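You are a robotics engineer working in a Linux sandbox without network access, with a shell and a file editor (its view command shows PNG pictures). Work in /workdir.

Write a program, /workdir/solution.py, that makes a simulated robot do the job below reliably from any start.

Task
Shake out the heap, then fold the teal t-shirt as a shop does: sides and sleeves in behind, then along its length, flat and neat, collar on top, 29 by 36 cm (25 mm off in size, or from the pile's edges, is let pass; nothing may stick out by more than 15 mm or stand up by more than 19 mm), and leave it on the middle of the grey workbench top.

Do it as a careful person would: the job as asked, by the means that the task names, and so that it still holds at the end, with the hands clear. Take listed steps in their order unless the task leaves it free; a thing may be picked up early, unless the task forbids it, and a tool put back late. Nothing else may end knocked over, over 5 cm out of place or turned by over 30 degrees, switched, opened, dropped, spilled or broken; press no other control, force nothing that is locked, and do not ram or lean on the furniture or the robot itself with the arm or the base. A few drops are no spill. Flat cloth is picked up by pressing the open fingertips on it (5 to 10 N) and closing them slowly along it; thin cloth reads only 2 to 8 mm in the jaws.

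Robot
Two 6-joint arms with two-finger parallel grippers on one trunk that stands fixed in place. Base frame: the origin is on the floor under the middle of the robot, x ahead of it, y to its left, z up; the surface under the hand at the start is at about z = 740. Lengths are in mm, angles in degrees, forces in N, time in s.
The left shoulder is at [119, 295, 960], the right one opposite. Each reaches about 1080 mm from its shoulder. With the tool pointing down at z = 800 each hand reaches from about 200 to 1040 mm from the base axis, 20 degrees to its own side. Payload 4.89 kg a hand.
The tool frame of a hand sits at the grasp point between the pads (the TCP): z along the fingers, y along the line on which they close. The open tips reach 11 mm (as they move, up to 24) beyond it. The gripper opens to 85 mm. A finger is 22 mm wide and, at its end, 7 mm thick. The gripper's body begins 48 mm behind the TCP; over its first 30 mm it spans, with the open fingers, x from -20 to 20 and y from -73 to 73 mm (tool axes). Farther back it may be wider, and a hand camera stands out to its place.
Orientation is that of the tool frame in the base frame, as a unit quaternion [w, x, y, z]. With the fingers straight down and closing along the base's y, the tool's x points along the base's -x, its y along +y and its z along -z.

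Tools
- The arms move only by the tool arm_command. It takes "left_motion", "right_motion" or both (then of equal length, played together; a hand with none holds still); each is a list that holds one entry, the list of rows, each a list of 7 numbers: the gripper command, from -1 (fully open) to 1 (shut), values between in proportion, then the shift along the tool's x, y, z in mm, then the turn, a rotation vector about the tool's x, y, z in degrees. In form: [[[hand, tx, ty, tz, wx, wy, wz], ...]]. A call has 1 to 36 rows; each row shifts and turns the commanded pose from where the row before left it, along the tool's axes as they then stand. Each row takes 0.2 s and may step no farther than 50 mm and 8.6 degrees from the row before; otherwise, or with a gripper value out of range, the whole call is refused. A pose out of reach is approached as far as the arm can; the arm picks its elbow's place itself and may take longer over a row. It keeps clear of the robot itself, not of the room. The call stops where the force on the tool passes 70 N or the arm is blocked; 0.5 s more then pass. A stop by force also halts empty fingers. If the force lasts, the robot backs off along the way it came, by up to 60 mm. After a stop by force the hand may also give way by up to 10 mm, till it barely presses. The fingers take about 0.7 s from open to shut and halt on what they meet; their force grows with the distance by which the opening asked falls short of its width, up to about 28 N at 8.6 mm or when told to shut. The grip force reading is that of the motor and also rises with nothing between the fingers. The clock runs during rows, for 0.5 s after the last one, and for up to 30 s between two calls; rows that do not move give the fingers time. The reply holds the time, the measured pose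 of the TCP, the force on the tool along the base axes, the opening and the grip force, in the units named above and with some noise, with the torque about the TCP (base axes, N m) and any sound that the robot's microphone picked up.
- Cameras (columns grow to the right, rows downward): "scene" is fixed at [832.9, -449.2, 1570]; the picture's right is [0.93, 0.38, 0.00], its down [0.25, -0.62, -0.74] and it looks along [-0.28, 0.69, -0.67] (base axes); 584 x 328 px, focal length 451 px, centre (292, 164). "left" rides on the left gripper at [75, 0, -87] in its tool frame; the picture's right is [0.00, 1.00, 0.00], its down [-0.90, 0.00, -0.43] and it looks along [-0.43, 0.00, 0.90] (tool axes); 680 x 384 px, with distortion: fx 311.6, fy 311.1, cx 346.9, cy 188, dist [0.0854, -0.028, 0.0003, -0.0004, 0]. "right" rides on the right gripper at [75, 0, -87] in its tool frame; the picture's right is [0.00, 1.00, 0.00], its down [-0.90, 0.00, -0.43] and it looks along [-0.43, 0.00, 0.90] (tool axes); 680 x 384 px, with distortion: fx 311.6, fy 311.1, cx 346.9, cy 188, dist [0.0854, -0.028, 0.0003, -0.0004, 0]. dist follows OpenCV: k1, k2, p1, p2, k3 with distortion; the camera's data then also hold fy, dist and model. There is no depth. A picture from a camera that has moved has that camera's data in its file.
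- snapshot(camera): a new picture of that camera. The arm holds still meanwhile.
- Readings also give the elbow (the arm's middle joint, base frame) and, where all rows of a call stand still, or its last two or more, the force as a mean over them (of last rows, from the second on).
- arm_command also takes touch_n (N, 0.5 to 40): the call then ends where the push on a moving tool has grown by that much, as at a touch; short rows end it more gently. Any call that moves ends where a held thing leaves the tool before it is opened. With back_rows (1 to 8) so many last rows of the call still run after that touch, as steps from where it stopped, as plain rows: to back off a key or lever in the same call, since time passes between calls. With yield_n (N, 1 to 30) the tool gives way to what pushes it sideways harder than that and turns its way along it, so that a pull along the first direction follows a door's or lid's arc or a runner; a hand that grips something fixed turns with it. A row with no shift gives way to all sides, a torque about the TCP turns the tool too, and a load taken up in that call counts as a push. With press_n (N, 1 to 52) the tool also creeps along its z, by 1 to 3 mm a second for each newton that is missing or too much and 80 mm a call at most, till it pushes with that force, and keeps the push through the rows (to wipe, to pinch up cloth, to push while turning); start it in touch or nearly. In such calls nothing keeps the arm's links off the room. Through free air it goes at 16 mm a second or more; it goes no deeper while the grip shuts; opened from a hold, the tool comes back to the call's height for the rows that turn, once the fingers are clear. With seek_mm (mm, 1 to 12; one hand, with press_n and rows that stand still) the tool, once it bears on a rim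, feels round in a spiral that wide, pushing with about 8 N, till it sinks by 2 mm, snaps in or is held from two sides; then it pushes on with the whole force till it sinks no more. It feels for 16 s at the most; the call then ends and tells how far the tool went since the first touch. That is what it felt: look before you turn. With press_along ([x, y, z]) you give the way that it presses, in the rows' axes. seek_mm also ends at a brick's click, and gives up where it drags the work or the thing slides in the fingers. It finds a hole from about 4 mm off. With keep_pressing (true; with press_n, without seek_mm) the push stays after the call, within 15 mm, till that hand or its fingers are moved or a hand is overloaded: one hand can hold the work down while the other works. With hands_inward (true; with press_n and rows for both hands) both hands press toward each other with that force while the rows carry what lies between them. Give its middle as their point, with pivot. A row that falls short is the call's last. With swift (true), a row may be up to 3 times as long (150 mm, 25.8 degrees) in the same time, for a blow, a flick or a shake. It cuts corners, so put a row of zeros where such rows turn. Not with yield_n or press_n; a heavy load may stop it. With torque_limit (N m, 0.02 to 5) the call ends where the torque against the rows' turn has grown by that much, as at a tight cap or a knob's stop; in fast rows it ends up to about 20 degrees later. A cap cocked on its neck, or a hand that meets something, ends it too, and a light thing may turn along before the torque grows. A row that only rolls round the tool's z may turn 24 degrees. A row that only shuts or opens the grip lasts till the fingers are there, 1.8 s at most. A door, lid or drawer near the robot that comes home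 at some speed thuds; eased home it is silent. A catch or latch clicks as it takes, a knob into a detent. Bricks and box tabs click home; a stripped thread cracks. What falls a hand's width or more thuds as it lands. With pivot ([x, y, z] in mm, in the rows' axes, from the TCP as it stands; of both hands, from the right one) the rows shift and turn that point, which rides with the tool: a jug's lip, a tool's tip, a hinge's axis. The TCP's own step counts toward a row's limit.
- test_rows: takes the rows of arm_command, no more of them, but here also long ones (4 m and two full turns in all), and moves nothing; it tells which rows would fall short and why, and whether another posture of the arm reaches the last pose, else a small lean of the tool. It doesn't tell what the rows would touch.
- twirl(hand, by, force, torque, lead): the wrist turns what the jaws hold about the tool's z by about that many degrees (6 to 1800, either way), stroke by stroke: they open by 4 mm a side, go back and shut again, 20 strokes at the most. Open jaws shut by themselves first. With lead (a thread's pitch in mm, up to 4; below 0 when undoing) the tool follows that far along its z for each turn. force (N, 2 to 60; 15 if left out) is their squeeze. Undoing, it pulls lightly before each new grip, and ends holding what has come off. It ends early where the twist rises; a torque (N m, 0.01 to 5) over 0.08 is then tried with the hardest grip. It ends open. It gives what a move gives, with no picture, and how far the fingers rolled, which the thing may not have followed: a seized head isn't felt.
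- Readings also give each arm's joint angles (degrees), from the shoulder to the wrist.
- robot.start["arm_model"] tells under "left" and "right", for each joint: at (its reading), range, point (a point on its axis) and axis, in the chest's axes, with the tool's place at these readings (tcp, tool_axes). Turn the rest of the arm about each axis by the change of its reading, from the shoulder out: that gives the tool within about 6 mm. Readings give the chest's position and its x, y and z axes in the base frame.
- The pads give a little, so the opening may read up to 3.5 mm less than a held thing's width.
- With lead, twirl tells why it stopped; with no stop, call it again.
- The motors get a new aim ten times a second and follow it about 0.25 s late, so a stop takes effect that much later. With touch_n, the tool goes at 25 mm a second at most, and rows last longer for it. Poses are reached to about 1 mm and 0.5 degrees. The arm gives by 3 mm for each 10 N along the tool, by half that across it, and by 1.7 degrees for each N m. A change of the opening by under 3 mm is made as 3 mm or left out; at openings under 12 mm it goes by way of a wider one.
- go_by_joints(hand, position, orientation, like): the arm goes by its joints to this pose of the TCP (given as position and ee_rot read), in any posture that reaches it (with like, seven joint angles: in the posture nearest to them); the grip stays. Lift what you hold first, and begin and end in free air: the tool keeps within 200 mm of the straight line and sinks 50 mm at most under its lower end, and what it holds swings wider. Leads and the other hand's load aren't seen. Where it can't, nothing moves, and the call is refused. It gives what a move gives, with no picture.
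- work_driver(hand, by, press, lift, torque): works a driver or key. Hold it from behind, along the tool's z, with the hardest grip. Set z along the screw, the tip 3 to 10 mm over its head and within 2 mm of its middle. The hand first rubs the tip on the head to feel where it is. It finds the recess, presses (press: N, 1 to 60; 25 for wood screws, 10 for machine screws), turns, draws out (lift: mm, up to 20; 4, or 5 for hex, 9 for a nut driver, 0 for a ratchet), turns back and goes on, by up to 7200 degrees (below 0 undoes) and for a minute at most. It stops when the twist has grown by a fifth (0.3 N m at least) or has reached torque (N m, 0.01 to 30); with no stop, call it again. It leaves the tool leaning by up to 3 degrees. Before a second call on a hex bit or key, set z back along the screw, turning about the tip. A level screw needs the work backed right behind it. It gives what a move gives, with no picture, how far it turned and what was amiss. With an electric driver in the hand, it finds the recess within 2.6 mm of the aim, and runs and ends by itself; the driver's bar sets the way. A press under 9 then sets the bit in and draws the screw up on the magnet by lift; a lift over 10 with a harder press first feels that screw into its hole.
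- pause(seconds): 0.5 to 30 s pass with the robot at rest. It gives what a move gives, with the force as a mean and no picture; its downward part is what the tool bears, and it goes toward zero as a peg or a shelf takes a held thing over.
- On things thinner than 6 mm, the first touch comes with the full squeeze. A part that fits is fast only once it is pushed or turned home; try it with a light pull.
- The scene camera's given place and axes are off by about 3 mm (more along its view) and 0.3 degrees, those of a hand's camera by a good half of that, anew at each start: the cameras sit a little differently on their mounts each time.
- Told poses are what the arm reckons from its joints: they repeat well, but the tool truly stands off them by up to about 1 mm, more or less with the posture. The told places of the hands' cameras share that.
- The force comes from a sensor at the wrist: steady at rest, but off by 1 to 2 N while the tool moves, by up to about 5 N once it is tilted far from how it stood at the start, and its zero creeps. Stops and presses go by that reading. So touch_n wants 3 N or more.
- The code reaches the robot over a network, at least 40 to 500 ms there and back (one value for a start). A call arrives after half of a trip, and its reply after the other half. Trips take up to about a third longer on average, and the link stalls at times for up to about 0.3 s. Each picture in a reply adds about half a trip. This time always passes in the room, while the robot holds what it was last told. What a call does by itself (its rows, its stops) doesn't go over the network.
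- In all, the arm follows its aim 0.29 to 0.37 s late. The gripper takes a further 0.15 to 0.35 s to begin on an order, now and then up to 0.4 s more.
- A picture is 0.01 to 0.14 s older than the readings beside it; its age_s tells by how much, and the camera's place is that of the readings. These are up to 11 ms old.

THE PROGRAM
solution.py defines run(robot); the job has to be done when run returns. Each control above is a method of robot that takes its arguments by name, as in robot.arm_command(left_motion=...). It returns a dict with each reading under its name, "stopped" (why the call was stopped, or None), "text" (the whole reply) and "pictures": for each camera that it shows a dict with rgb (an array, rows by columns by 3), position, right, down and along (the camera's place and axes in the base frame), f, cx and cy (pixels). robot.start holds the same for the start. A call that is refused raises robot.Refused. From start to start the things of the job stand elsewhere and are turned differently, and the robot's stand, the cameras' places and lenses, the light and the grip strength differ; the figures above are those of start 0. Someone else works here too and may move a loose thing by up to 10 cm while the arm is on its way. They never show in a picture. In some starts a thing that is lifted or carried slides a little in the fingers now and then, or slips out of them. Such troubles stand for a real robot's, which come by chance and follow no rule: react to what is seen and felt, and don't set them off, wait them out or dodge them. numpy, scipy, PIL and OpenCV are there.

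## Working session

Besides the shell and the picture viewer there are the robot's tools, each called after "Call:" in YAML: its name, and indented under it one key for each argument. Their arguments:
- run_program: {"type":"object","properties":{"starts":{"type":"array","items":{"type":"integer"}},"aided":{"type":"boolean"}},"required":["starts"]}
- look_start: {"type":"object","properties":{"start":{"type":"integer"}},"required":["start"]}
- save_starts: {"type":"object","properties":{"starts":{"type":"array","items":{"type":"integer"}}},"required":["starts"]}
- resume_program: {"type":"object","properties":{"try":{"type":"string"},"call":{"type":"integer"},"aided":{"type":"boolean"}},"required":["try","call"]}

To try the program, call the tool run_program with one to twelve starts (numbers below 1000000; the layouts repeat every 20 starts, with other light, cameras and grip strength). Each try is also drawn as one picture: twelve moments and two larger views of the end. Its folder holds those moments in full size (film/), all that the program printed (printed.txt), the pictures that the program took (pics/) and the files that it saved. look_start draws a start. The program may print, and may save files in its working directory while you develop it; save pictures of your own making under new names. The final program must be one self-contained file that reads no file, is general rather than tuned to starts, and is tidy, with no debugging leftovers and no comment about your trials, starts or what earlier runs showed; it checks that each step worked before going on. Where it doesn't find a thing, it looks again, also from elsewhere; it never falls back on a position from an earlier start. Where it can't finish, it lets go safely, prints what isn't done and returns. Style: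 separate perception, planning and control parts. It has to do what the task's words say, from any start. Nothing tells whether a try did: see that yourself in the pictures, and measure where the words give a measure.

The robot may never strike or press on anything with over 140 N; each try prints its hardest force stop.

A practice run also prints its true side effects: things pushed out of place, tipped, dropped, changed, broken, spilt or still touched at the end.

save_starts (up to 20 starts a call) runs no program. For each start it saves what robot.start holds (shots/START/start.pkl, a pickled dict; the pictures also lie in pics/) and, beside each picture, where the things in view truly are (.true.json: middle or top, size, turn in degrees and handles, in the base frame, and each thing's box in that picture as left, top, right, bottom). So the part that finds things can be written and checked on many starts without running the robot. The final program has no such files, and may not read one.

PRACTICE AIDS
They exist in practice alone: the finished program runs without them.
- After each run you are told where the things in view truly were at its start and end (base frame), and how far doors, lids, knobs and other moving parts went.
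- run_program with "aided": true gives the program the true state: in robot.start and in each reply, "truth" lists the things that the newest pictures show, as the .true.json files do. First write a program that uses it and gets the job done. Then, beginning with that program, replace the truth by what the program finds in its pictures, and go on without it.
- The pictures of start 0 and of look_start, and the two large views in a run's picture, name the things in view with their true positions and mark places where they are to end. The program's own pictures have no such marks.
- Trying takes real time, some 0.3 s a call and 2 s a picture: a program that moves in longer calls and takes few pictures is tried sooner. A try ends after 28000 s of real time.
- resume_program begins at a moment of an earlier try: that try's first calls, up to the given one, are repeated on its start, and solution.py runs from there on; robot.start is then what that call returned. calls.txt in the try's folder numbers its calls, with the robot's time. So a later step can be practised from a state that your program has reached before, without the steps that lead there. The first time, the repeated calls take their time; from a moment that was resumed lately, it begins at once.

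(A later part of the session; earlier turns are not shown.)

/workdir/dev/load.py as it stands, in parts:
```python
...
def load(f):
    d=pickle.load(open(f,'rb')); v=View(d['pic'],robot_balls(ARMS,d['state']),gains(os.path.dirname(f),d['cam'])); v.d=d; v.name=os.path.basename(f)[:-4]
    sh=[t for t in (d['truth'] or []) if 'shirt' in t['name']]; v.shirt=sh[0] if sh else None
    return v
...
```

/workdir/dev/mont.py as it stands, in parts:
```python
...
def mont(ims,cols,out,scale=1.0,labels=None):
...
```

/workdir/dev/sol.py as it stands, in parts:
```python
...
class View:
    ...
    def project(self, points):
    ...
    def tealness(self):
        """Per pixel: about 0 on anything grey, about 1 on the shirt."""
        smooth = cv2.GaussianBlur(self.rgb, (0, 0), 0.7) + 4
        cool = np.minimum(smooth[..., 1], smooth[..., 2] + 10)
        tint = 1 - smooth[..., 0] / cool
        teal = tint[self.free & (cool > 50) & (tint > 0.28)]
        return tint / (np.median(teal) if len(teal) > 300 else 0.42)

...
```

View /tmp/a.png

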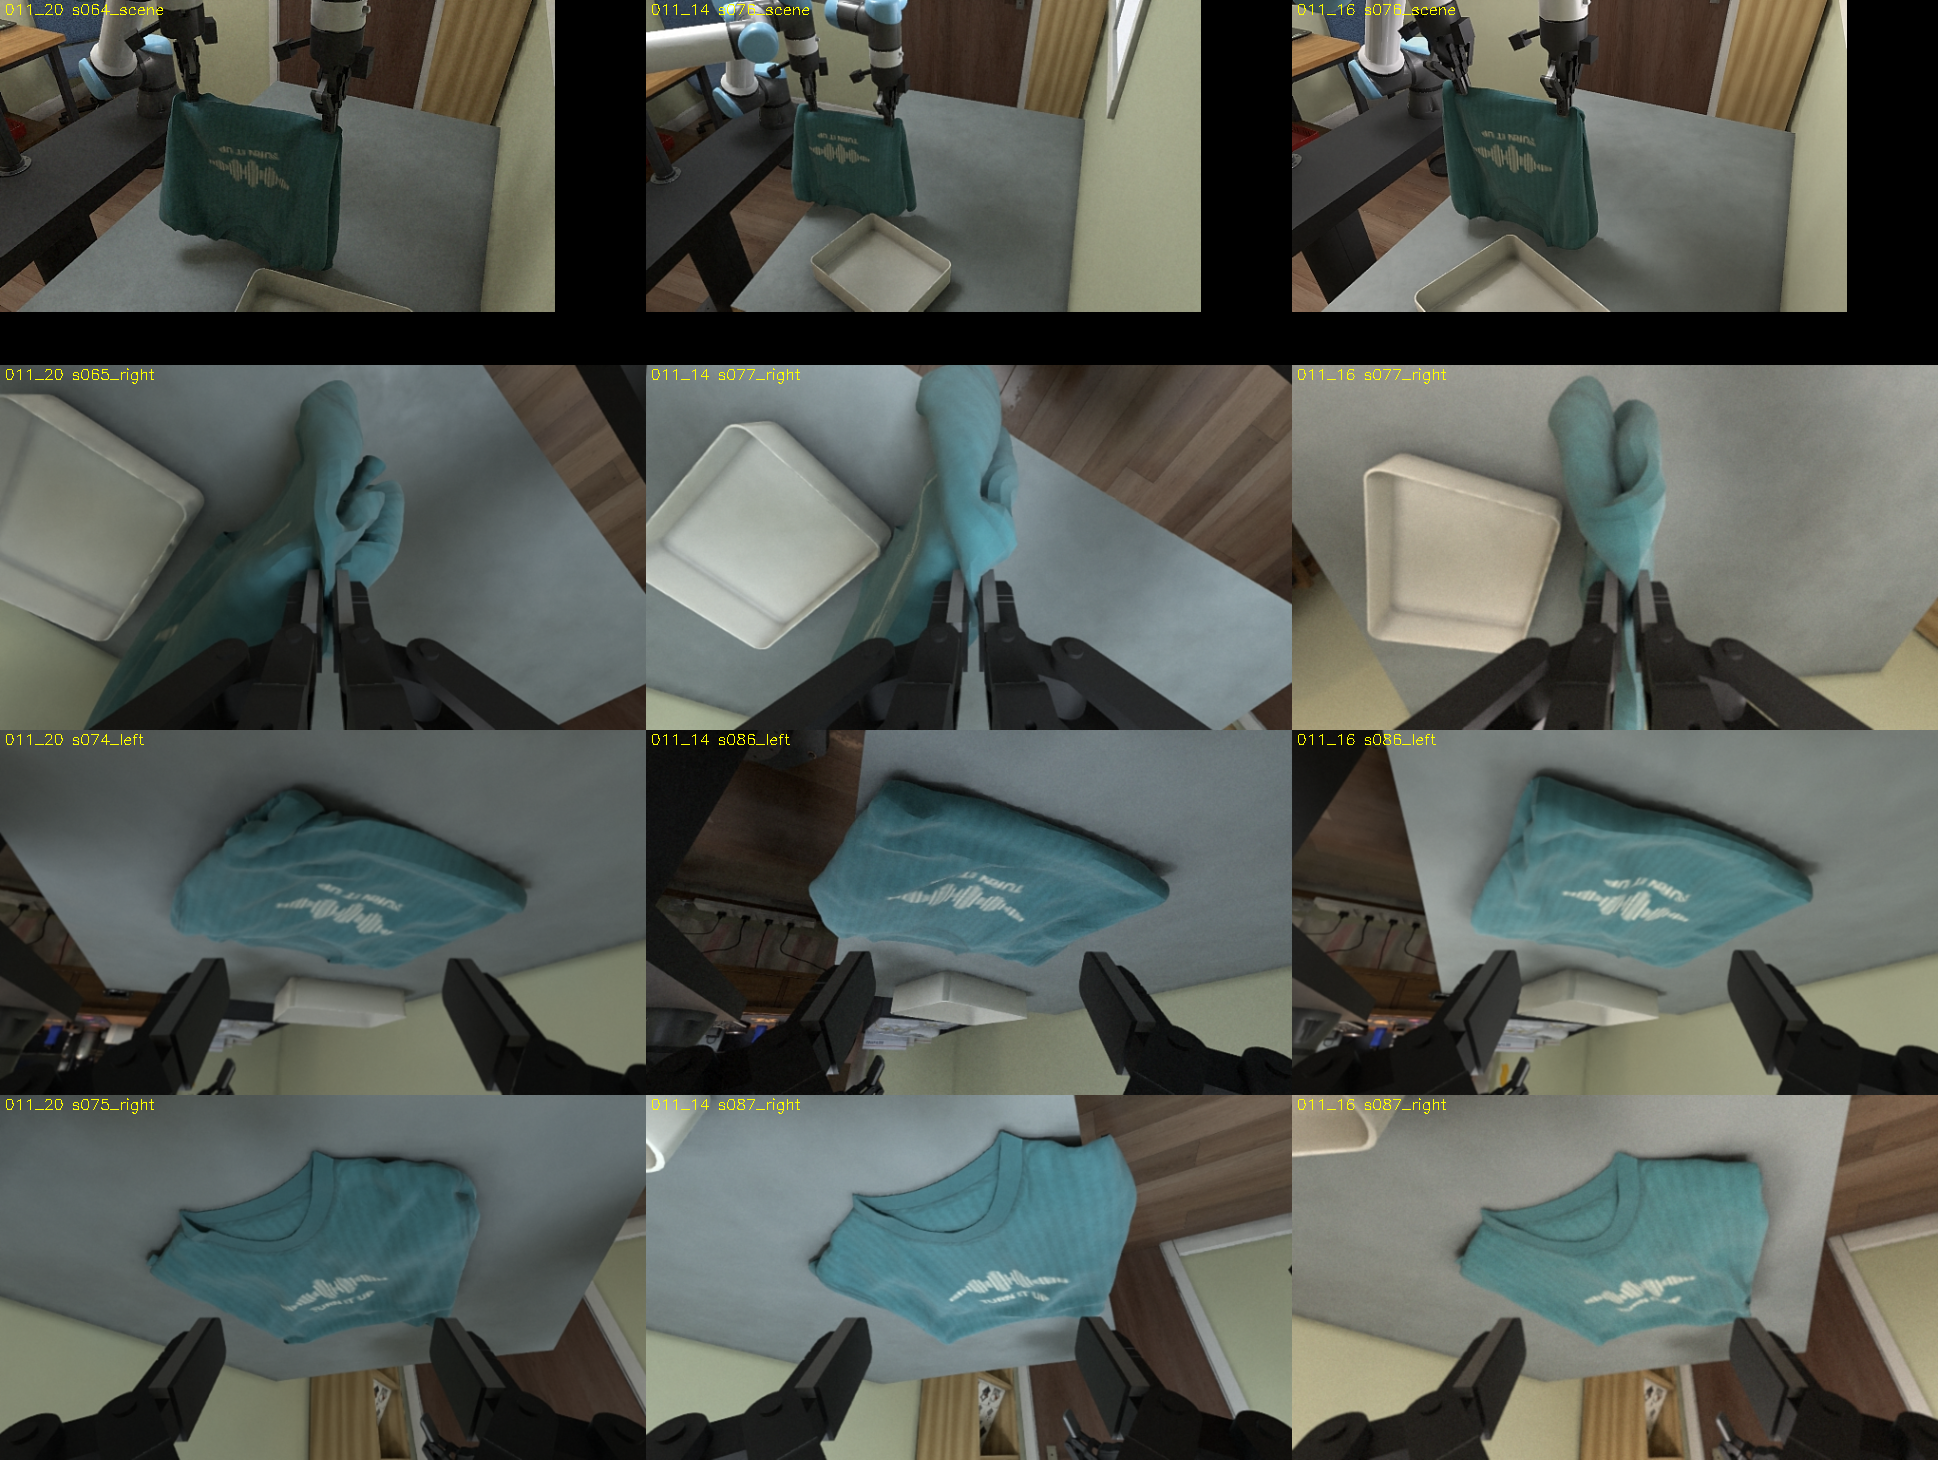

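```bash
cd /workdir/dev; which gcc g++ cc clang; python -c "import numba" ; python -c "import mujoco"; nproc; cat > hmap.py <<'EOF'
"""hmap.py out files... (groups separated by ,) : plane sweep height map of the pile"""
from load import *
def heights(vs,c,half=230,cell=1.5,zs=np.arange(738,800,1.5),win=13):
    ax=np.arange(half,-half,-cell); G=np.stack(np.meshgrid(c[0]+ax,c[1]+ax,indexing='ij'),-1)
    gray=[np.log(v.rgb.mean(-1)+5) for v in vs]; cost=[]; col=[]
    for z in zs:
        P=np.dstack([G,np.full(G.shape[:2],z)]); F=[];W=[]
        for v,g in zip(vs,gray):
            px=v.project(P); f=cv2.remap(g,px,None,cv2.INTER_CUBIC); f=cv2.GaussianBlur(f,(0,0),1.0)-cv2.GaussianBlur(f,(0,0),6)
            F.append(f/np.sqrt(cv2.GaussianBlur(f*f,(0,0),win/2)+2e-5)); W.append(cv2.remap(v.free.astype(np.float32),px,None,cv2.INTER_LINEAR))
        s=sum(F[i]*F[j]*W[i]*W[j] for i in range(len(F)) for j in range(i)); n=sum(W[i]*W[j] for i in range(len(F)) for j in range(i))
        cost.append(cv2.GaussianBlur(s,(0,0),win/2)/(cv2.GaussianBlur(n,(0,0),win/2)+0.1))
    cost=ndimage.gaussian_filter1d(np.array(cost),1,axis=0); H=zs[cost.argmax(0)]
    P=np.dstack([G,ndimage.median_filter(H,9)]); px=vs[0].project(P)
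    return G,H,cost.max(0),cv2.remap(vs[0].rgb,px,None,cv2.INTER_LINEAR),cv2.remap(vs[0].tealness().astype(np.float32),px,None,cv2.INTER_LINEAR)>0.5
if __name__=='__main__':
    ims=[]
    for g in ' '.join(sys.argv[2:]).split(','):
        vs=[load(f) for f in g.split()]; sh=vs[0].shirt; G,H,q,rgb,m=heights(vs,sh['centre'])
        im=cv2.applyColorMap(np.clip((H-740)*255/50,0,255).astype(np.uint8),cv2.COLORMAP_JET); im[~m]=0; im[q<0.25]//=3
        print(sh['top_z'],np.percentile(H[m&(q>0.25)]-740,[5,25,50,75,95,99]))
        ims+=[np.clip(rgb[...,::-1]*1.4,0,255).astype(np.uint8),im]
    mont(ims[::2]+ims[1::2],len(ims)//2,sys.argv[1],1.5)
EOF
R=../runs/011_start; python hmap.py /tmp/a.png ${R}20/s07[01245]* , ${R}14/s08[23467]* , ${R}16/s08[23467]*
```

```text
2
787.0 [ 2.5 11.5 26.5 35.5 41.5 44.5]
783.0 [ 2.5  7.  23.5 34.  44.5 49. ]
785.0 [-2.   4.   7.  14.5 41.5 43. ]which: no gcc in (/usr/local/sbin:/usr/local/bin:/usr/sbin:/usr/bin:/sbin:/bin)
which: no g++ in (/usr/local/sbin:/usr/local/bin:/usr/sbin:/usr/bin:/sbin:/bin)
which: no cc in (/usr/local/sbin:/usr/local/bin:/usr/sbin:/usr/bin:/sbin:/bin)
which: no clang in (/usr/local/sbin:/usr/local/bin:/usr/sbin:/usr/bin:/sbin:/bin)
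Traceback (most recent call last):
  File "<string>", line 1, in <module>
    import numba
ModuleNotFoundError: No module named 'numba'
```

View /tmp/a.png

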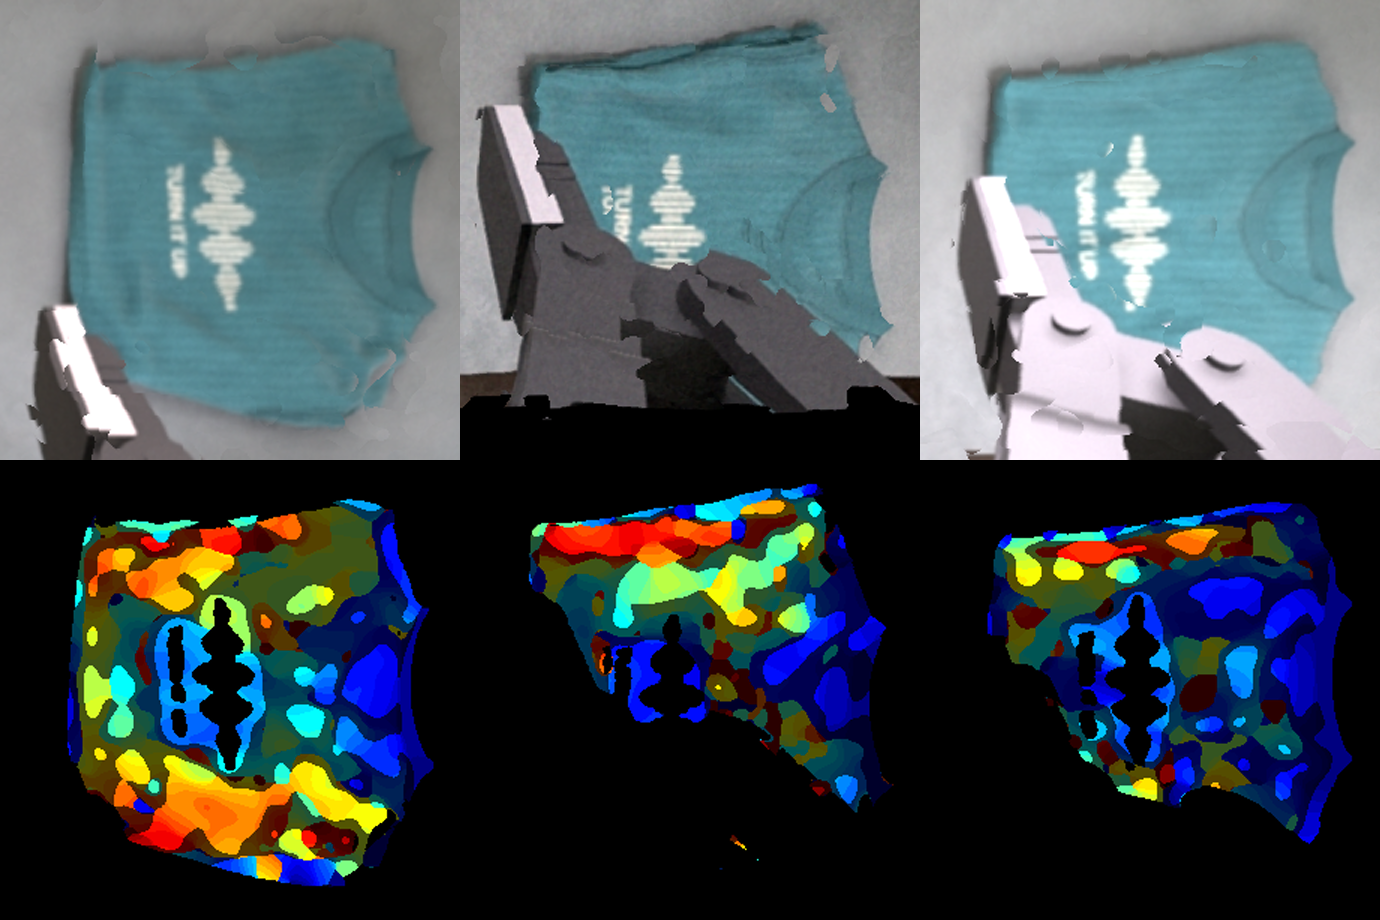

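```bash
cd /workdir/dev; python fitshow.py /tmp/a.png 4 1.0 '011_start18:+' | cut -c1-200; grep -v "snap\|^    " ../runs/011_start18/log.txt | cut -c1-215
```

```text
011_18 s020 sh 0.50 sc 283/277 ang 343 pr 0 hem 0.0/0.0 side 0.0/0.0 cuff 0.1/0.2 shou 0.7/0.8 neck 0.8/0.5 flat [] folded None hold None top 789.0 t 0.2
011_18 s033 sh 0.27 sc 390/388 ang 302 pr 0 hem 1.0/0.5 side 0.4/0.0 cuff 0.0/0.0 shou 0.0/0.0 neck 0.0/0.0 flat [] folded None hold None top 823.0 t 0.1
011_18 s052 sh 0.54 sc 875/496 ang 118 pr 81 hem 0.7/1.0 side 0.0/1.0 cuff 0.0/1.0 shou 0.0/0.9 neck 0.0/0.0 flat [1] folded None hold (1, True) top 778.0 t 0.2
011_18 s064 sh 0.75 sc 1294/833 ang 90 pr 0 hem 0.6/1.0 side 0.0/1.0 cuff 0.0/1.0 shou 0.2/1.0 neck 1.0/1.0 flat [1] folded None hold (1, True) top 767.0 t 0.2
011_18 s076 sh 0.80 sc 1301/800 ang 89 pr 0 hem 1.0/0.7 side 1.0/0.0 cuff 1.0/0.0 shou 1.0/0.3 neck 1.0/1.0 flat [-1] folded None hold (-1, True) top 765.0 t 0.4
011_18 s088 sh 0.78 sc 1686/876 ang 91 pr 1350 hem 1.0/0.6 side 1.0/0.0 cuff 1.0/0.0 shou 1.0/0.3 neck 1.0/1.0 flat [-1] folded None hold (-1, True) top 765.0 t 0.4
011_18 s101 sh 0.27 sc 443/391 ang 93 pr 1256 hem 0.0/0.0 side 0.0/0.0 cuff 0.0/0.0 shou 0.6/0.3 neck 0.8/0.8 flat [] folded None hold None top 811.0 t 0.1
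011_18 s122 sh 0.25 sc 487/428 ang 204 pr 1119 hem 0.0/0.6 side 0.0/1.0 cuff 0.0/0.5 shou 0.0/0.2 neck 0.0/0.0 flat [] folded None hold None top 813.0 t 0.1
  #1 [   2 +2] t=3.0 (+3.0, 10 rows) {'swift': True} L [525, 477, 1285] F[-0.9, 0.3, 0.5] w85.2 g0 R [526, -3, 1286] F[1.2, -0.1, 0.2] w85.2 g0 
bench [ 295. 1099. -399.  821.] -80.0
ROUND 0
pinch scheme 1 {'left': [730.0, 132.0, 762.0, -0.0, 0.0, 128.0]}
  #5 [  27 +19] t=6.5 (+3.5, 7 rows) {'swift': True} L [732, 130, 770] F[-0.2, 0.3, 2.6] w45.6 g0 R [448, -330, 1150] F[0.0, 0.2, -0.2] w85.2 g0 
  #6 [  89 +62] t=9.7 (+3.2, 6 rows) {'press_n': 7} L [731, 130, 770] F[-0.9, 0.2, 6.2] w16.8 g4 
  #7 [ 130 +41] t=11.5 (+1.8, 3 rows)  L [731, 130, 771] F[-0.9, -0.2, 4.1] w8.0 g15 
  #8 [ 236 +107] t=16.6 (+5.1, 18 rows) {'swift': True} L [499, 111, 1640] F[-2.4, 0.3, -2.2] w7.6 g14 R [427, -227, 1165] F[1.3, -1.2, -0.1] w85.2 g0 
hang length 722.082892100992 z 917.417107899008
  #10 [ 292 +51] t=19.8 (+3.2, 11 rows) {'swift': True} L [500, 629, 1041] F[0.5, 0.2, 0.5] w7.2 g14 R [454, 57, 1047] F[0.3, 0.4, 0.1] w85.2 g0 
pinch scheme 0 {'right': [513.0, 161.0, 762.0, -0.0, 0.0, 96.0]}
  #12 [ 320 +25] t=21.5 (+1.7, 4 rows) {'swift': True} L [501, 630, 1041] F[0.3, -0.4, 0.7] w7.2 g14 R [513, 161, 767] F[0.4, 0.3, 1.4] w45.2 g0 
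  #13 [ 336 +16] t=22.7 (+1.2, 2 rows) {'press_n': 7} R [513, 162, 765] F[-0.9, -0.4, 6.8] w45.6 g1 
  #14 [ 392 +56] t=26.5 (+3.8, 6 rows) {'press_n': 7} R [513, 161, 767] F[0.0, 1.1, 5.1] w4.0 g22 
  #15 [ 425 +33] t=28.8 (+2.3, 8 rows) {'swift': True} L [481, 645, 1419] F[0.0, -2.0, 0.1] w7.2 g14 R [478, 15, 1417] F[0.4, 1.1, -0.5] w4.0 g23 
  #16 [ 455 +30] t=31.0 (+2.2, 16 rows) {'touch_n': 4.5} L [481, 671, 1420] F[0.1, -4.5, 1.3] w7.6 g14 R [479, -9, 1418] F[0.1, 3.6, -0.3] w4.0 g23 stopped in row 8 (right hand): the force on the tool changed by as 
taut 679.9
lay near from 920 to 360
  #17 [ 528 +73] t=37.0 (+6.0, 25 rows) {'swift': True} L [358, 696, 778] F[2.1, -4.1, 6.0] w7.2 g13 R [363, 13, 776] F[0.5, 5.1, 0.0] w3.6 g23 
  #18 [ 560 +31] t=40.4 (+3.4, 8 rows)  L [359, 697, 896] F[-0.8, 0.5, 1.1] w35.2 g0 R [363, 13, 895] F[-0.2, 0.6, -0.2] w35.6 g0 
  #19 [ 564 +4] t=42.3 (+1.9, 5 rows) {'swift': True} L [512, 551, 1286] F[-0.5, -0.3, 1.8] w45.2 g0 R [513, 140, 1286] F[1.2, 0.3, 0.2] w45.6 g0 
LOOK share 0.50 score 285 rival 277 angle 343 print 0 hem 0.0/0.0 side 0.0/0.0 cuff 0.0/0.2 shoulder 0.7/0.8 neck 0.8/0.5
ROUND 1
TIPS
pinch scheme 1 {'left': [646.0, 445.0, 762.0, 0.0, -0.0, -6.0], 'right': [346.0, 76.0, 762.0, 0.0, 0.0, 75.0]}
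  #23 [ 576 +7] t=46.3 (+4.0, 12 rows) {'swift': True} L [650, 445, 767] F[-0.4, -0.4, 0.9] w45.2 g0 R [348, 77, 765] F[0.3, 0.1, 1.8] w45.6 g0 
  #24 [ 586 +10] t=47.4 (+1.1, 2 rows) {'press_n': 7} L [650, 445, 764] F[-1.1, 0.0, 4.3] w45.2 g1 R [348, 78, 764] F[0.3, -0.6, 5.8] w46.0 g1 
  #25 [ 623 +37] t=50.8 (+3.4, 6 rows) {'press_n': 7} L [650, 445, 766] F[-0.3, 0.1, 5.2] w13.6 g0 R [347, 78, 767] F[-0.4, -0.2, 5.6] w15.6 g2 
  #26 [ 691 +68] t=57.0 (+6.2, 3 rows)  L [650, 445, 766] F[-0.6, 0.1, 3.4] w2.8 g23 R [347, 78, 768] F[-0.3, 0.6, 2.9] w7.2 g4 
  #27 [ 720 +29] t=59.5 (+2.5, 8 rows) {'swift': True} L [478, 549, 1419] F[-0.3, 0.4, 0.6] w2.8 g22 R [477, 112, 1419] F[0.3, -0.6, -0.5] w7.2 g4 
  #28 [ 749 +29] t=63.3 (+3.8, 16 rows) {'touch_n': 4.5} L [478, 630, 1419] F[1.0, 0.4, 0.9] w2.8 g23 R [478, 32, 1419] F[0.3, -0.1, 0.3] w0.0 g18 stopped in row 16 (right hand): the held thing left the tool; the co
MISHAP slipped ['right']
  #29 [ 761 +12] t=65.1 (+1.8, 2 rows) {'swift': True} L [478, 630, 1419] F[-0.4, 0.9, -1.1] w2.8 g22 R [478, 32, 1419] F[0.6, -0.3, 0.5] w44.8 g0 
  #30 [ 798 +37] t=68.9 (+3.8, 15 rows) {'swift': True} L [421, 271, 800] F[-0.2, 0.6, 1.5] w2.4 g23 R [724, -230, 1450] F[1.6, 0.0, 0.4] w44.8 g0 
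  #31 [ 828 +30] t=71.9 (+3.0, 8 rows)  L [422, 270, 920] F[0.0, 0.4, 0.5] w35.6 g0 
  #32 [ 835 +8] t=74.8 (+2.9, 10 rows) {'swift': True} L [512, 550, 1286] F[-0.9, -0.4, -0.1] w45.6 g0 R [514, 141, 1286] F[2.0, 0.6, 0.2] w44.8 g0 
LOOK share 0.27 score 391 rival 389 angle 302 print 0 hem 1.0/0.5 side 0.5/0.0 cuff 0.0/0.0 shoulder 0.0/0.0 neck 0.0/0.0
ROUND 2
pinch scheme 0 {'left': [737.0, 107.0, 762.0, -0.0, 0.0, 124.0]}
  #36 [ 849 +9] t=77.8 (+3.0, 7 rows) {'swift': True} L [736, 109, 766] F[-0.3, 0.5, 1.6] w45.6 g0 R [451, -343, 1149] F[0.4, 0.1, -0.2] w44.8 g0 
  #37 [ 860 +11] t=79.0 (+1.2, 2 rows) {'press_n': 7} L [736, 109, 765] F[-0.8, 0.3, 6.2] w46.0 g1 
  #38 [ 904 +44] t=82.8 (+3.8, 6 rows) {'press_n': 7} L [737, 109, 769] F[1.3, 1.7, 5.3] w4.4 g23 
  #39 [ 958 +54] t=87.9 (+5.1, 18 rows) {'swift': True} L [501, 107, 1637] F[-2.2, -0.2, -2.9] w4.0 g23 R [427, -226, 1165] F[1.9, -1.6, 0.3] w44.8 g0 
hang length 756.3628905348236 z 880.7371094651763
  #41 [ 993 +31] t=91.3 (+3.4, 11 rows) {'swift': True} L [502, 630, 1077] F[-0.2, -0.4, 0.2] w4.0 g23 R [453, 55, 1046] F[0.7, 1.0, 0.4] w44.8 g0 
pinch scheme 1 {'right': [522.0, 138.0, 762.0, -0.0, 0.0, 108.0]}
  #43 [1009 +15] t=93.1 (+1.8, 4 rows) {'swift': True} L [503, 631, 1077] F[-0.1, 0.0, 0.4] w4.0 g23 R [522, 137, 767] F[0.3, 0.4, 0.6] w44.8 g0 
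  #44 [1021 +11] t=94.3 (+1.2, 2 rows) {'press_n': 7} R [522, 137, 764] F[-0.5, -0.7, 7.3] w45.6 g2 
  #45 [1051 +30] t=97.8 (+3.5, 6 rows) {'press_n': 7} R [522, 138, 767] F[1.1, 1.0, 5.6] w15.6 g2 
  #46 [1076 +25] t=100.6 (+2.8, 3 rows)  R [522, 137, 768] F[0.4, 1.3, 1.7] w4.0 g22 
  #47 [1111 +35] t=103.9 (+3.3, 8 rows) {'swift': True} L [480, 661, 1420] F[0.1, -1.0, 0.9] w4.0 g23 R [482, -4, 1419] F[1.3, 1.4, -1.0] w4.0 g23 
  #48 [1138 +26] t=106.2 (+2.3, 16 rows) {'touch_n': 4.5} L [480, 692, 1421] F[0.1, -3.3, 1.3] w4.0 g23 R [483, -34, 1419] F[1.0, 3.6, -0.8] w4.0 g23 stopped in row 9 (left hand): the force on the tool changed by as
taut 725.6
lay near from 920 to 360
  #49 [1211 +73] t=112.3 (+6.1, 25 rows) {'swift': True} L [357, 732, 778] F[1.4, -1.5, 4.3] w3.2 g23 R [362, 7, 776] F[0.9, 2.8, 0.1] w3.2 g23 
  #50 [1242 +31] t=115.8 (+3.5, 8 rows)  L [357, 732, 896] F[-0.3, 0.0, 0.5] w35.2 g0 R [363, 8, 894] F[0.8, 0.3, -0.6] w35.2 g0 
  #51 [1250 +8] t=117.8 (+2.0, 5 rows) {'swift': True} L [512, 552, 1287] F[-1.4, 0.1, 0.8] w45.2 g0 R [513, 141, 1286] F[1.1, 0.2, -0.3] w45.2 g0 
LOOK share 0.54 score 874 rival 495 angle 118 print 81 hem 0.7/1.0 side 0.0/1.0 cuff 0.0/1.0 shoulder 0.0/0.9 neck 0.0/0.0
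ROUND 3
HOLD 1 True {'left': [165.0, 628.0], 'right': [157.0, 30.0]} face up False over 35 530 False
pinch scheme 0 {'left': [361.0, 742.0, 762.0, -0.0, 0.0, 113.0], 'right': [632.0, 208.0, 762.0, -0.0, 0.0, 124.0]}
  #55 [1268 +14] t=121.5 (+3.7, 6 rows) {'swift': True} L [362, 743, 766] F[-0.4, 0.7, 1.4] w45.2 g0 R [631, 207, 765] F[0.1, -0.2, 1.4] w45.6 g0 
  #56 [1279 +11] t=122.7 (+1.2, 2 rows) {'press_n': 7} L [362, 743, 765] F[-0.5, 0.3, 4.5] w45.6 g1 R [631, 208, 764] F[-0.8, -1.1, 5.8] w45.6 g1 
  #57 [1349 +70] t=129.4 (+6.7, 6 rows) {'press_n': 7} L [362, 743, 767] F[-0.8, -0.4, 5.7] w4.0 g8 R [632, 208, 766] F[0.7, 1.3, 5.3] w4.4 g6 
regrip ['left', 'right']
  #58 [1449 +99] t=137.8 (+8.4, 6 rows)  L [362, 742, 768] F[-0.7, -0.2, 1.4] w3.6 g23 R [632, 208, 766] F[-0.9, 0.5, 4.3] w3.2 g22 
  #59 [1478 +29] t=140.5 (+2.7, 8 rows) {'swift': True} L [463, 556, 1368] F[-0.9, -0.1, 0.2] w3.6 g22 R [461, -42, 1370] F[0.9, 0.2, -0.1] w3.2 g23 
  #60 [1503 +26] t=142.9 (+2.4, 16 rows) {'touch_n': 4.5} L [464, 587, 1368] F[-0.1, -2.4, 0.2] w3.6 g22 R [462, -72, 1369] F[1.1, 2.2, -0.9] w3.2 g23 stopped in row 9 (right hand): the force on the tool changed by 
taut 658.8000000000001
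lay near from 990.381172559952 to 440
  #61 [1564 +61] t=149.2 (+6.3, 26 rows) {'swift': True} L [439, 589, 778] F[0.0, -1.9, 0.7] w3.6 g23 R [440, -60, 776] F[1.0, 2.6, -0.1] w2.8 g22 
  #62 [1583 +19] t=152.0 (+2.8, 8 rows)  L [439, 590, 897] F[-0.4, 1.3, 0.3] w35.6 g0 R [441, -60, 896] F[-0.1, 0.7, -1.0] w34.8 g0 
  #63 [1585 +2] t=153.8 (+1.8, 5 rows) {'swift': True} L [514, 551, 1285] F[-0.3, 0.3, 0.1] w45.6 g0 R [513, 140, 1287] F[1.4, 0.5, 0.4] w44.8 g0 
LOOK share 0.75 score 1298 rival 838 angle 90 print 0 hem 0.6/1.0 side 0.0/1.0 cuff 0.0/1.0 shoulder 0.2/1.0 neck 1.0/1.0
ROUND 4
HOLD 1 True {'left': [147.0, 613.0], 'right': [149.0, 22.0]} face up True over 23 514 False
pinch scheme 1 {'left': [714.0, 554.0, 762.0, 0.0, 0.0, 89.0], 'right': [714.0, -36.0, 762.0, 0.0, 0.0, 89.0]}
  #67 [1593 +4] t=156.7 (+2.9, 7 rows) {'swift': True} L [716, 552, 767] F[-0.6, 1.1, 1.0] w45.6 g0 R [719, -34, 766] F[0.5, 0.4, 0.3] w44.8 g0 
  #68 [1601 +8] t=157.9 (+1.2, 2 rows) {'press_n': 7} L [716, 552, 764] F[-0.2, 0.8, 2.6] w45.6 g1 R [720, -34, 764] F[-1.3, -0.6, 6.8] w45.2 g1 
  #69 [1631 +29] t=161.3 (+3.4, 6 rows) {'press_n': 7} L [716, 552, 766] F[-1.3, 0.9, 6.2] w14.8 g1 R [720, -34, 767] F[-0.1, 0.3, 6.0] w14.0 g2 
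  #70 [1732 +101] t=167.4 (+6.1, 3 rows)  L [716, 552, 768] F[-0.6, 0.8, 2.7] w4.4 g8 R [719, -34, 767] F[0.6, 0.3, 2.0] w4.8 g4 
  #71 [1771 +39] t=169.8 (+2.4, 7 rows) {'swift': True} L [461, 540, 1354] F[0.2, 0.1, 0.6] w4.4 g8 R [461, -51, 1354] F[1.5, 0.0, -0.9] w4.8 g4 
  #72 [1793 +22] t=172.0 (+2.2, 16 rows) {'touch_n': 4.5} L [461, 567, 1354] F[0.0, -3.0, 0.4] w4.4 g7 R [462, -79, 1353] F[0.9, 3.2, -0.1] w4.4 g4 stopped in row 8 (left hand): the force on the tool changed by as m
taut 646.4000000000001
lay away from 255 to 815.0
  #73 [1842 +49] t=177.2 (+5.2, 18 rows) {'swift': True} L [813, 566, 775] F[-1.1, -1.1, 1.0] w4.4 g8 R [815, -73, 779] F[-0.5, 3.0, -0.4] w4.8 g4 
  #74 [1864 +22] t=179.9 (+2.7, 8 rows)  L [813, 567, 894] F[-0.5, 0.9, 0.9] w35.2 g0 R [815, -75, 897] F[0.2, 0.8, -1.0] w34.8 g0 
  #75 [1866 +2] t=182.7 (+2.8, 5 rows) {'swift': True} L [512, 553, 1284] F[-1.2, 0.3, 1.2] w45.2 g0 R [513, 141, 1286] F[1.7, 0.3, 0.7] w44.8 g0 
LOOK share 0.80 score 1302 rival 802 angle 89 print 0 hem 1.0/0.7 side 1.0/0.0 cuff 1.0/0.0 shoulder 1.0/0.3 neck 1.0/1.0
ROUND 5
HOLD -1 True {'left': [-150.0, 627.0], 'right': [-144.0, 22.0]} face up False over 25 515 True
pinch scheme 0 {'left': [531.0, 557.0, 762.0, 0.0, 0.0, 88.0], 'right': [530.0, -49.0, 762.0, 0.0, 0.0, 87.0]}
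  #79 [1882 +10] t=186.7 (+4.0, 7 rows) {'swift': True} L [531, 557, 767] F[0.0, 0.5, 0.9] w45.6 g0 R [530, -50, 766] F[0.1, 0.6, 0.4] w44.8 g0 
  #80 [1891 +9] t=187.9 (+1.2, 2 rows) {'press_n': 7} L [531, 557, 764] F[-0.1, 0.8, 2.0] w45.6 g0 R [530, -50, 764] F[-0.8, -0.4, 8.0] w45.2 g2 
  #81 [1900 +9] t=189.1 (+1.2, 2 rows) {'press_n': 7} L [531, 557, 764] F[-0.1, 0.4, 6.0] w45.6 g1 R [530, -50, 764] F[-1.3, 0.0, 7.0] w45.2 g2 
  #82 [1965 +65] t=195.8 (+6.7, 6 rows) {'press_n': 7} L [531, 557, 766] F[-1.3, 0.2, 6.5] w4.0 g7 R [530, -49, 767] F[-1.2, 0.1, 5.7] w4.8 g23 
  #83 [2001 +36] t=198.0 (+2.2, 7 rows) {'swift': True} L [459, 551, 1353] F[-0.1, -0.1, 0.7] w4.0 g6 R [461, -53, 1353] F[0.7, -0.1, -0.4] w4.4 g23 
  #84 [2021 +20] t=200.0 (+2.0, 17 rows) {'touch_n': 4.5} L [459, 573, 1354] F[-0.4, -2.5, 0.4] w4.0 g6 R [462, -74, 1353] F[1.1, 3.6, -1.1] w4.4 g23 stopped in row 7 (right hand): the force on the tool changed by a
taut 647.1
lay away from 255 to 815.0
  #85 [2099 +78] t=205.1 (+5.1, 18 rows) {'swift': True} L [814, 567, 775] F[-0.5, -1.6, 1.7] w4.0 g6 R [814, -72, 777] F[-1.1, 3.2, 0.5] w4.0 g23 
  #86 [2123 +24] t=208.1 (+3.0, 8 rows)  L [814, 568, 895] F[-0.3, 0.8, 0.4] w35.2 g0 R [814, -73, 896] F[-0.1, 0.5, 0.0] w35.2 g0 
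  #87 [2126 +3] t=210.1 (+2.0, 5 rows) {'swift': True} L [512, 550, 1286] F[-0.1, 0.4, 0.7] w45.2 g0 R [515, 141, 1288] F[1.5, 0.4, 0.7] w45.2 g0 
LOOK share 0.78 score 1687 rival 871 angle 91 print 1350 hem 1.0/0.6 side 1.0/0.0 cuff 1.0/0.0 shoulder 1.0/0.2 neck 1.0/1.0
ROUND 6
HOLD -1 True {'left': [-149.0, 622.0], 'right': [-147.0, 15.0]} face up True over 16 515 True
pinch scheme 1 {'left': [531.0, 556.0, 762.0, -0.0, 0.0, 91.0], 'right': [542.0, -51.0, 762.0, -0.0, 0.0, 91.0]}
  #91 [2136 +5] t=213.2 (+3.1, 7 rows) {'swift': True} L [533, 556, 766] F[0.2, 0.9, 1.3] w45.2 g0 R [543, -50, 765] F[-0.2, -0.5, 1.1] w45.2 g0 
  #92 [2145 +9] t=214.4 (+1.2, 2 rows) {'press_n': 7} L [533, 556, 764] F[-0.7, 0.2, 5.0] w45.2 g0 R [543, -50, 764] F[-1.0, -0.9, 5.5] w45.6 g1 
  #93 [2178 +32] t=217.8 (+3.4, 6 rows) {'press_n': 7} L [533, 556, 767] F[-0.8, 0.6, 4.2] w13.6 g1 R [543, -50, 767] F[1.0, 1.6, 4.3] w15.2 g2 
  #94 [2259 +81] t=223.9 (+6.1, 3 rows)  L [533, 556, 767] F[-0.6, 0.5, 1.6] w3.6 g23 R [543, -49, 767] F[0.4, 0.4, 2.5] w6.0 g4 
  #95 [2287 +28] t=226.1 (+2.2, 7 rows) {'swift': True} L [461, 557, 1354] F[-0.5, -0.2, 0.6] w3.6 g23 R [460, -52, 1354] F[0.2, 1.1, -1.1] w5.2 g3 
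  #96 [2305 +18] t=228.1 (+2.0, 17 rows) {'touch_n': 4.5} L [462, 590, 1355] F[-0.2, 0.1, 0.2] w3.6 g23 R [461, -85, 1355] F[1.1, 0.1, 0.0] w0.0 g18 stopped in row 8 (right hand): the held thing left the tool; the c
MISHAP slipped ['right']
  #97 [2318 +13] t=229.7 (+1.6, 1 rows) {'swift': True} L [461, 590, 1355] F[-0.4, 0.5, -0.9] w3.6 g23 R [460, -86, 1355] F[0.4, 0.5, -0.7] w44.8 g0 
  #98 [2357 +39] t=233.5 (+3.8, 15 rows) {'swift': True} L [422, 268, 802] F[0.1, 0.7, 0.7] w3.6 g23 R [725, -230, 1450] F[1.9, 0.3, 0.6] w44.8 g0 
  #99 [2376 +19] t=236.5 (+3.0, 8 rows)  L [423, 268, 922] F[-0.6, 1.2, 0.7] w35.6 g0 
  #100 [2380 +5] t=238.4 (+1.9, 5 rows) {'swift': True} L [514, 551, 1285] F[-0.9, 0.0, 0.5] w45.6 g0 R [512, 142, 1286] F[1.6, 0.0, 0.3] w44.8 g0 
LOOK share 0.27 score 444 rival 386 angle 92 print 1256 hem 0.0/0.0 side 0.0/0.0 cuff 0.0/0.0 shoulder 0.6/0.3 neck 0.9/0.8
ROUND 7
pinch scheme 0 {'left': [743.0, 389.0, 762.0, 0.0, 0.0, 78.0]}
  #104 [2391 +6] t=241.5 (+3.1, 8 rows) {'swift': True} L [741, 388, 768] F[-0.5, 0.5, 1.7] w45.6 g0 R [451, -330, 1150] F[0.4, 0.7, 0.0] w44.8 g0 
  #105 [2401 +10] t=242.7 (+1.2, 2 rows) {'press_n': 7} L [742, 389, 766] F[0.2, 0.6, 4.1] w45.6 g1 
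  #106 [2434 +33] t=246.6 (+3.9, 6 rows) {'press_n': 7} L [742, 389, 769] F[-0.9, 0.8, 6.2] w5.2 g23 
  #107 [2483 +49] t=252.1 (+5.5, 20 rows) {'swift': True} L [499, 108, 1638] F[-2.2, 0.2, -2.5] w4.8 g23 R [427, -227, 1164] F[0.9, -0.8, 0.0] w44.8 g0 
hang length 737.7182164732949 z 899.881783526705
  #109 [2509 +24] t=255.3 (+3.2, 11 rows) {'swift': True} L [502, 629, 1057] F[0.6, 0.5, 0.0] w4.8 g23 R [454, 55, 1045] F[0.4, 0.6, -0.7] w44.8 g0 
pinch scheme 1 {'right': [431.0, 119.0, 762.0, -0.0, 0.0, 95.0]}
  #111 [2522 +10] t=257.1 (+1.8, 4 rows) {'swift': True} L [502, 630, 1057] F[0.4, 0.3, -0.1] w4.8 g23 R [431, 120, 768] F[0.0, 0.9, 0.7] w44.8 g0 
  #112 [2530 +8] t=258.3 (+1.2, 2 rows) {'press_n': 7} R [432, 120, 765] F[0.0, -0.1, 6.3] w45.6 g1 
  #113 [2551 +21] t=261.7 (+3.4, 6 rows) {'press_n': 7} R [432, 120, 768] F[1.1, 0.5, 4.9] w14.4 g2 
  #114 [2609 +58] t=267.8 (+6.1, 3 rows)  R [431, 120, 769] F[0.1, 1.3, 2.0] w7.6 g6 
  #115 [2631 +23] t=270.2 (+2.4, 7 rows) {'swift': True} L [479, 652, 1420] F[-0.4, -0.9, 1.0] w4.8 g23 R [481, 7, 1419] F[0.8, 0.6, -1.1] w7.2 g4 
  #116 [2648 +17] t=272.3 (+2.1, 16 rows) {'touch_n': 4.5} L [479, 678, 1420] F[-0.1, 0.2, 1.4] w4.8 g23 R [482, -18, 1420] F[1.0, -0.4, 0.1] w3.2 g2 stopped in row 7 (left hand): the force on the tool changed by as
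taut 696.1
lay near from 920 to 360
  #117 [2706 +58] t=278.3 (+6.0, 25 rows) {'swift': True} L [359, 707, 778] F[1.8, 0.5, 3.8] w4.8 g23 R [360, 15, 775] F[0.5, -0.1, 0.6] w0.0 g17 
MISHAP slipped ['right']
  #118 [2726 +19] t=280.1 (+1.8, 5 rows) {'swift': True} L [358, 707, 1158] F[0.2, 0.2, 0.4] w4.4 g23 R [360, 15, 1160] F[0.3, 0.0, -0.2] w44.8 g0 
  #119 [2772 +46] t=284.3 (+4.2, 17 rows) {'swift': True} L [426, 270, 802] F[-0.1, 1.0, 1.7] w4.4 g22 R [725, -230, 1450] F[1.9, 0.0, 0.2] w44.8 g0 
  #120 [2793 +21] t=287.3 (+3.0, 8 rows)  L [427, 270, 921] F[0.0, 0.6, 0.5] w35.2 g0 
  #121 [2797 +4] t=289.6 (+2.3, 6 rows) {'swift': True} L [514, 552, 1284] F[-0.8, -0.1, 1.2] w45.2 g0 R [513, 140, 1285] F[1.9, -0.2, 0.1] w44.8 g0 
LOOK share 0.24 score 487 rival 427 angle 204 print 1119 hem 0.0/0.6 side 0.0/1.0 cuff 0.0/0.5 shoulder 0.0/0.2 neck 0.0/0.0
```

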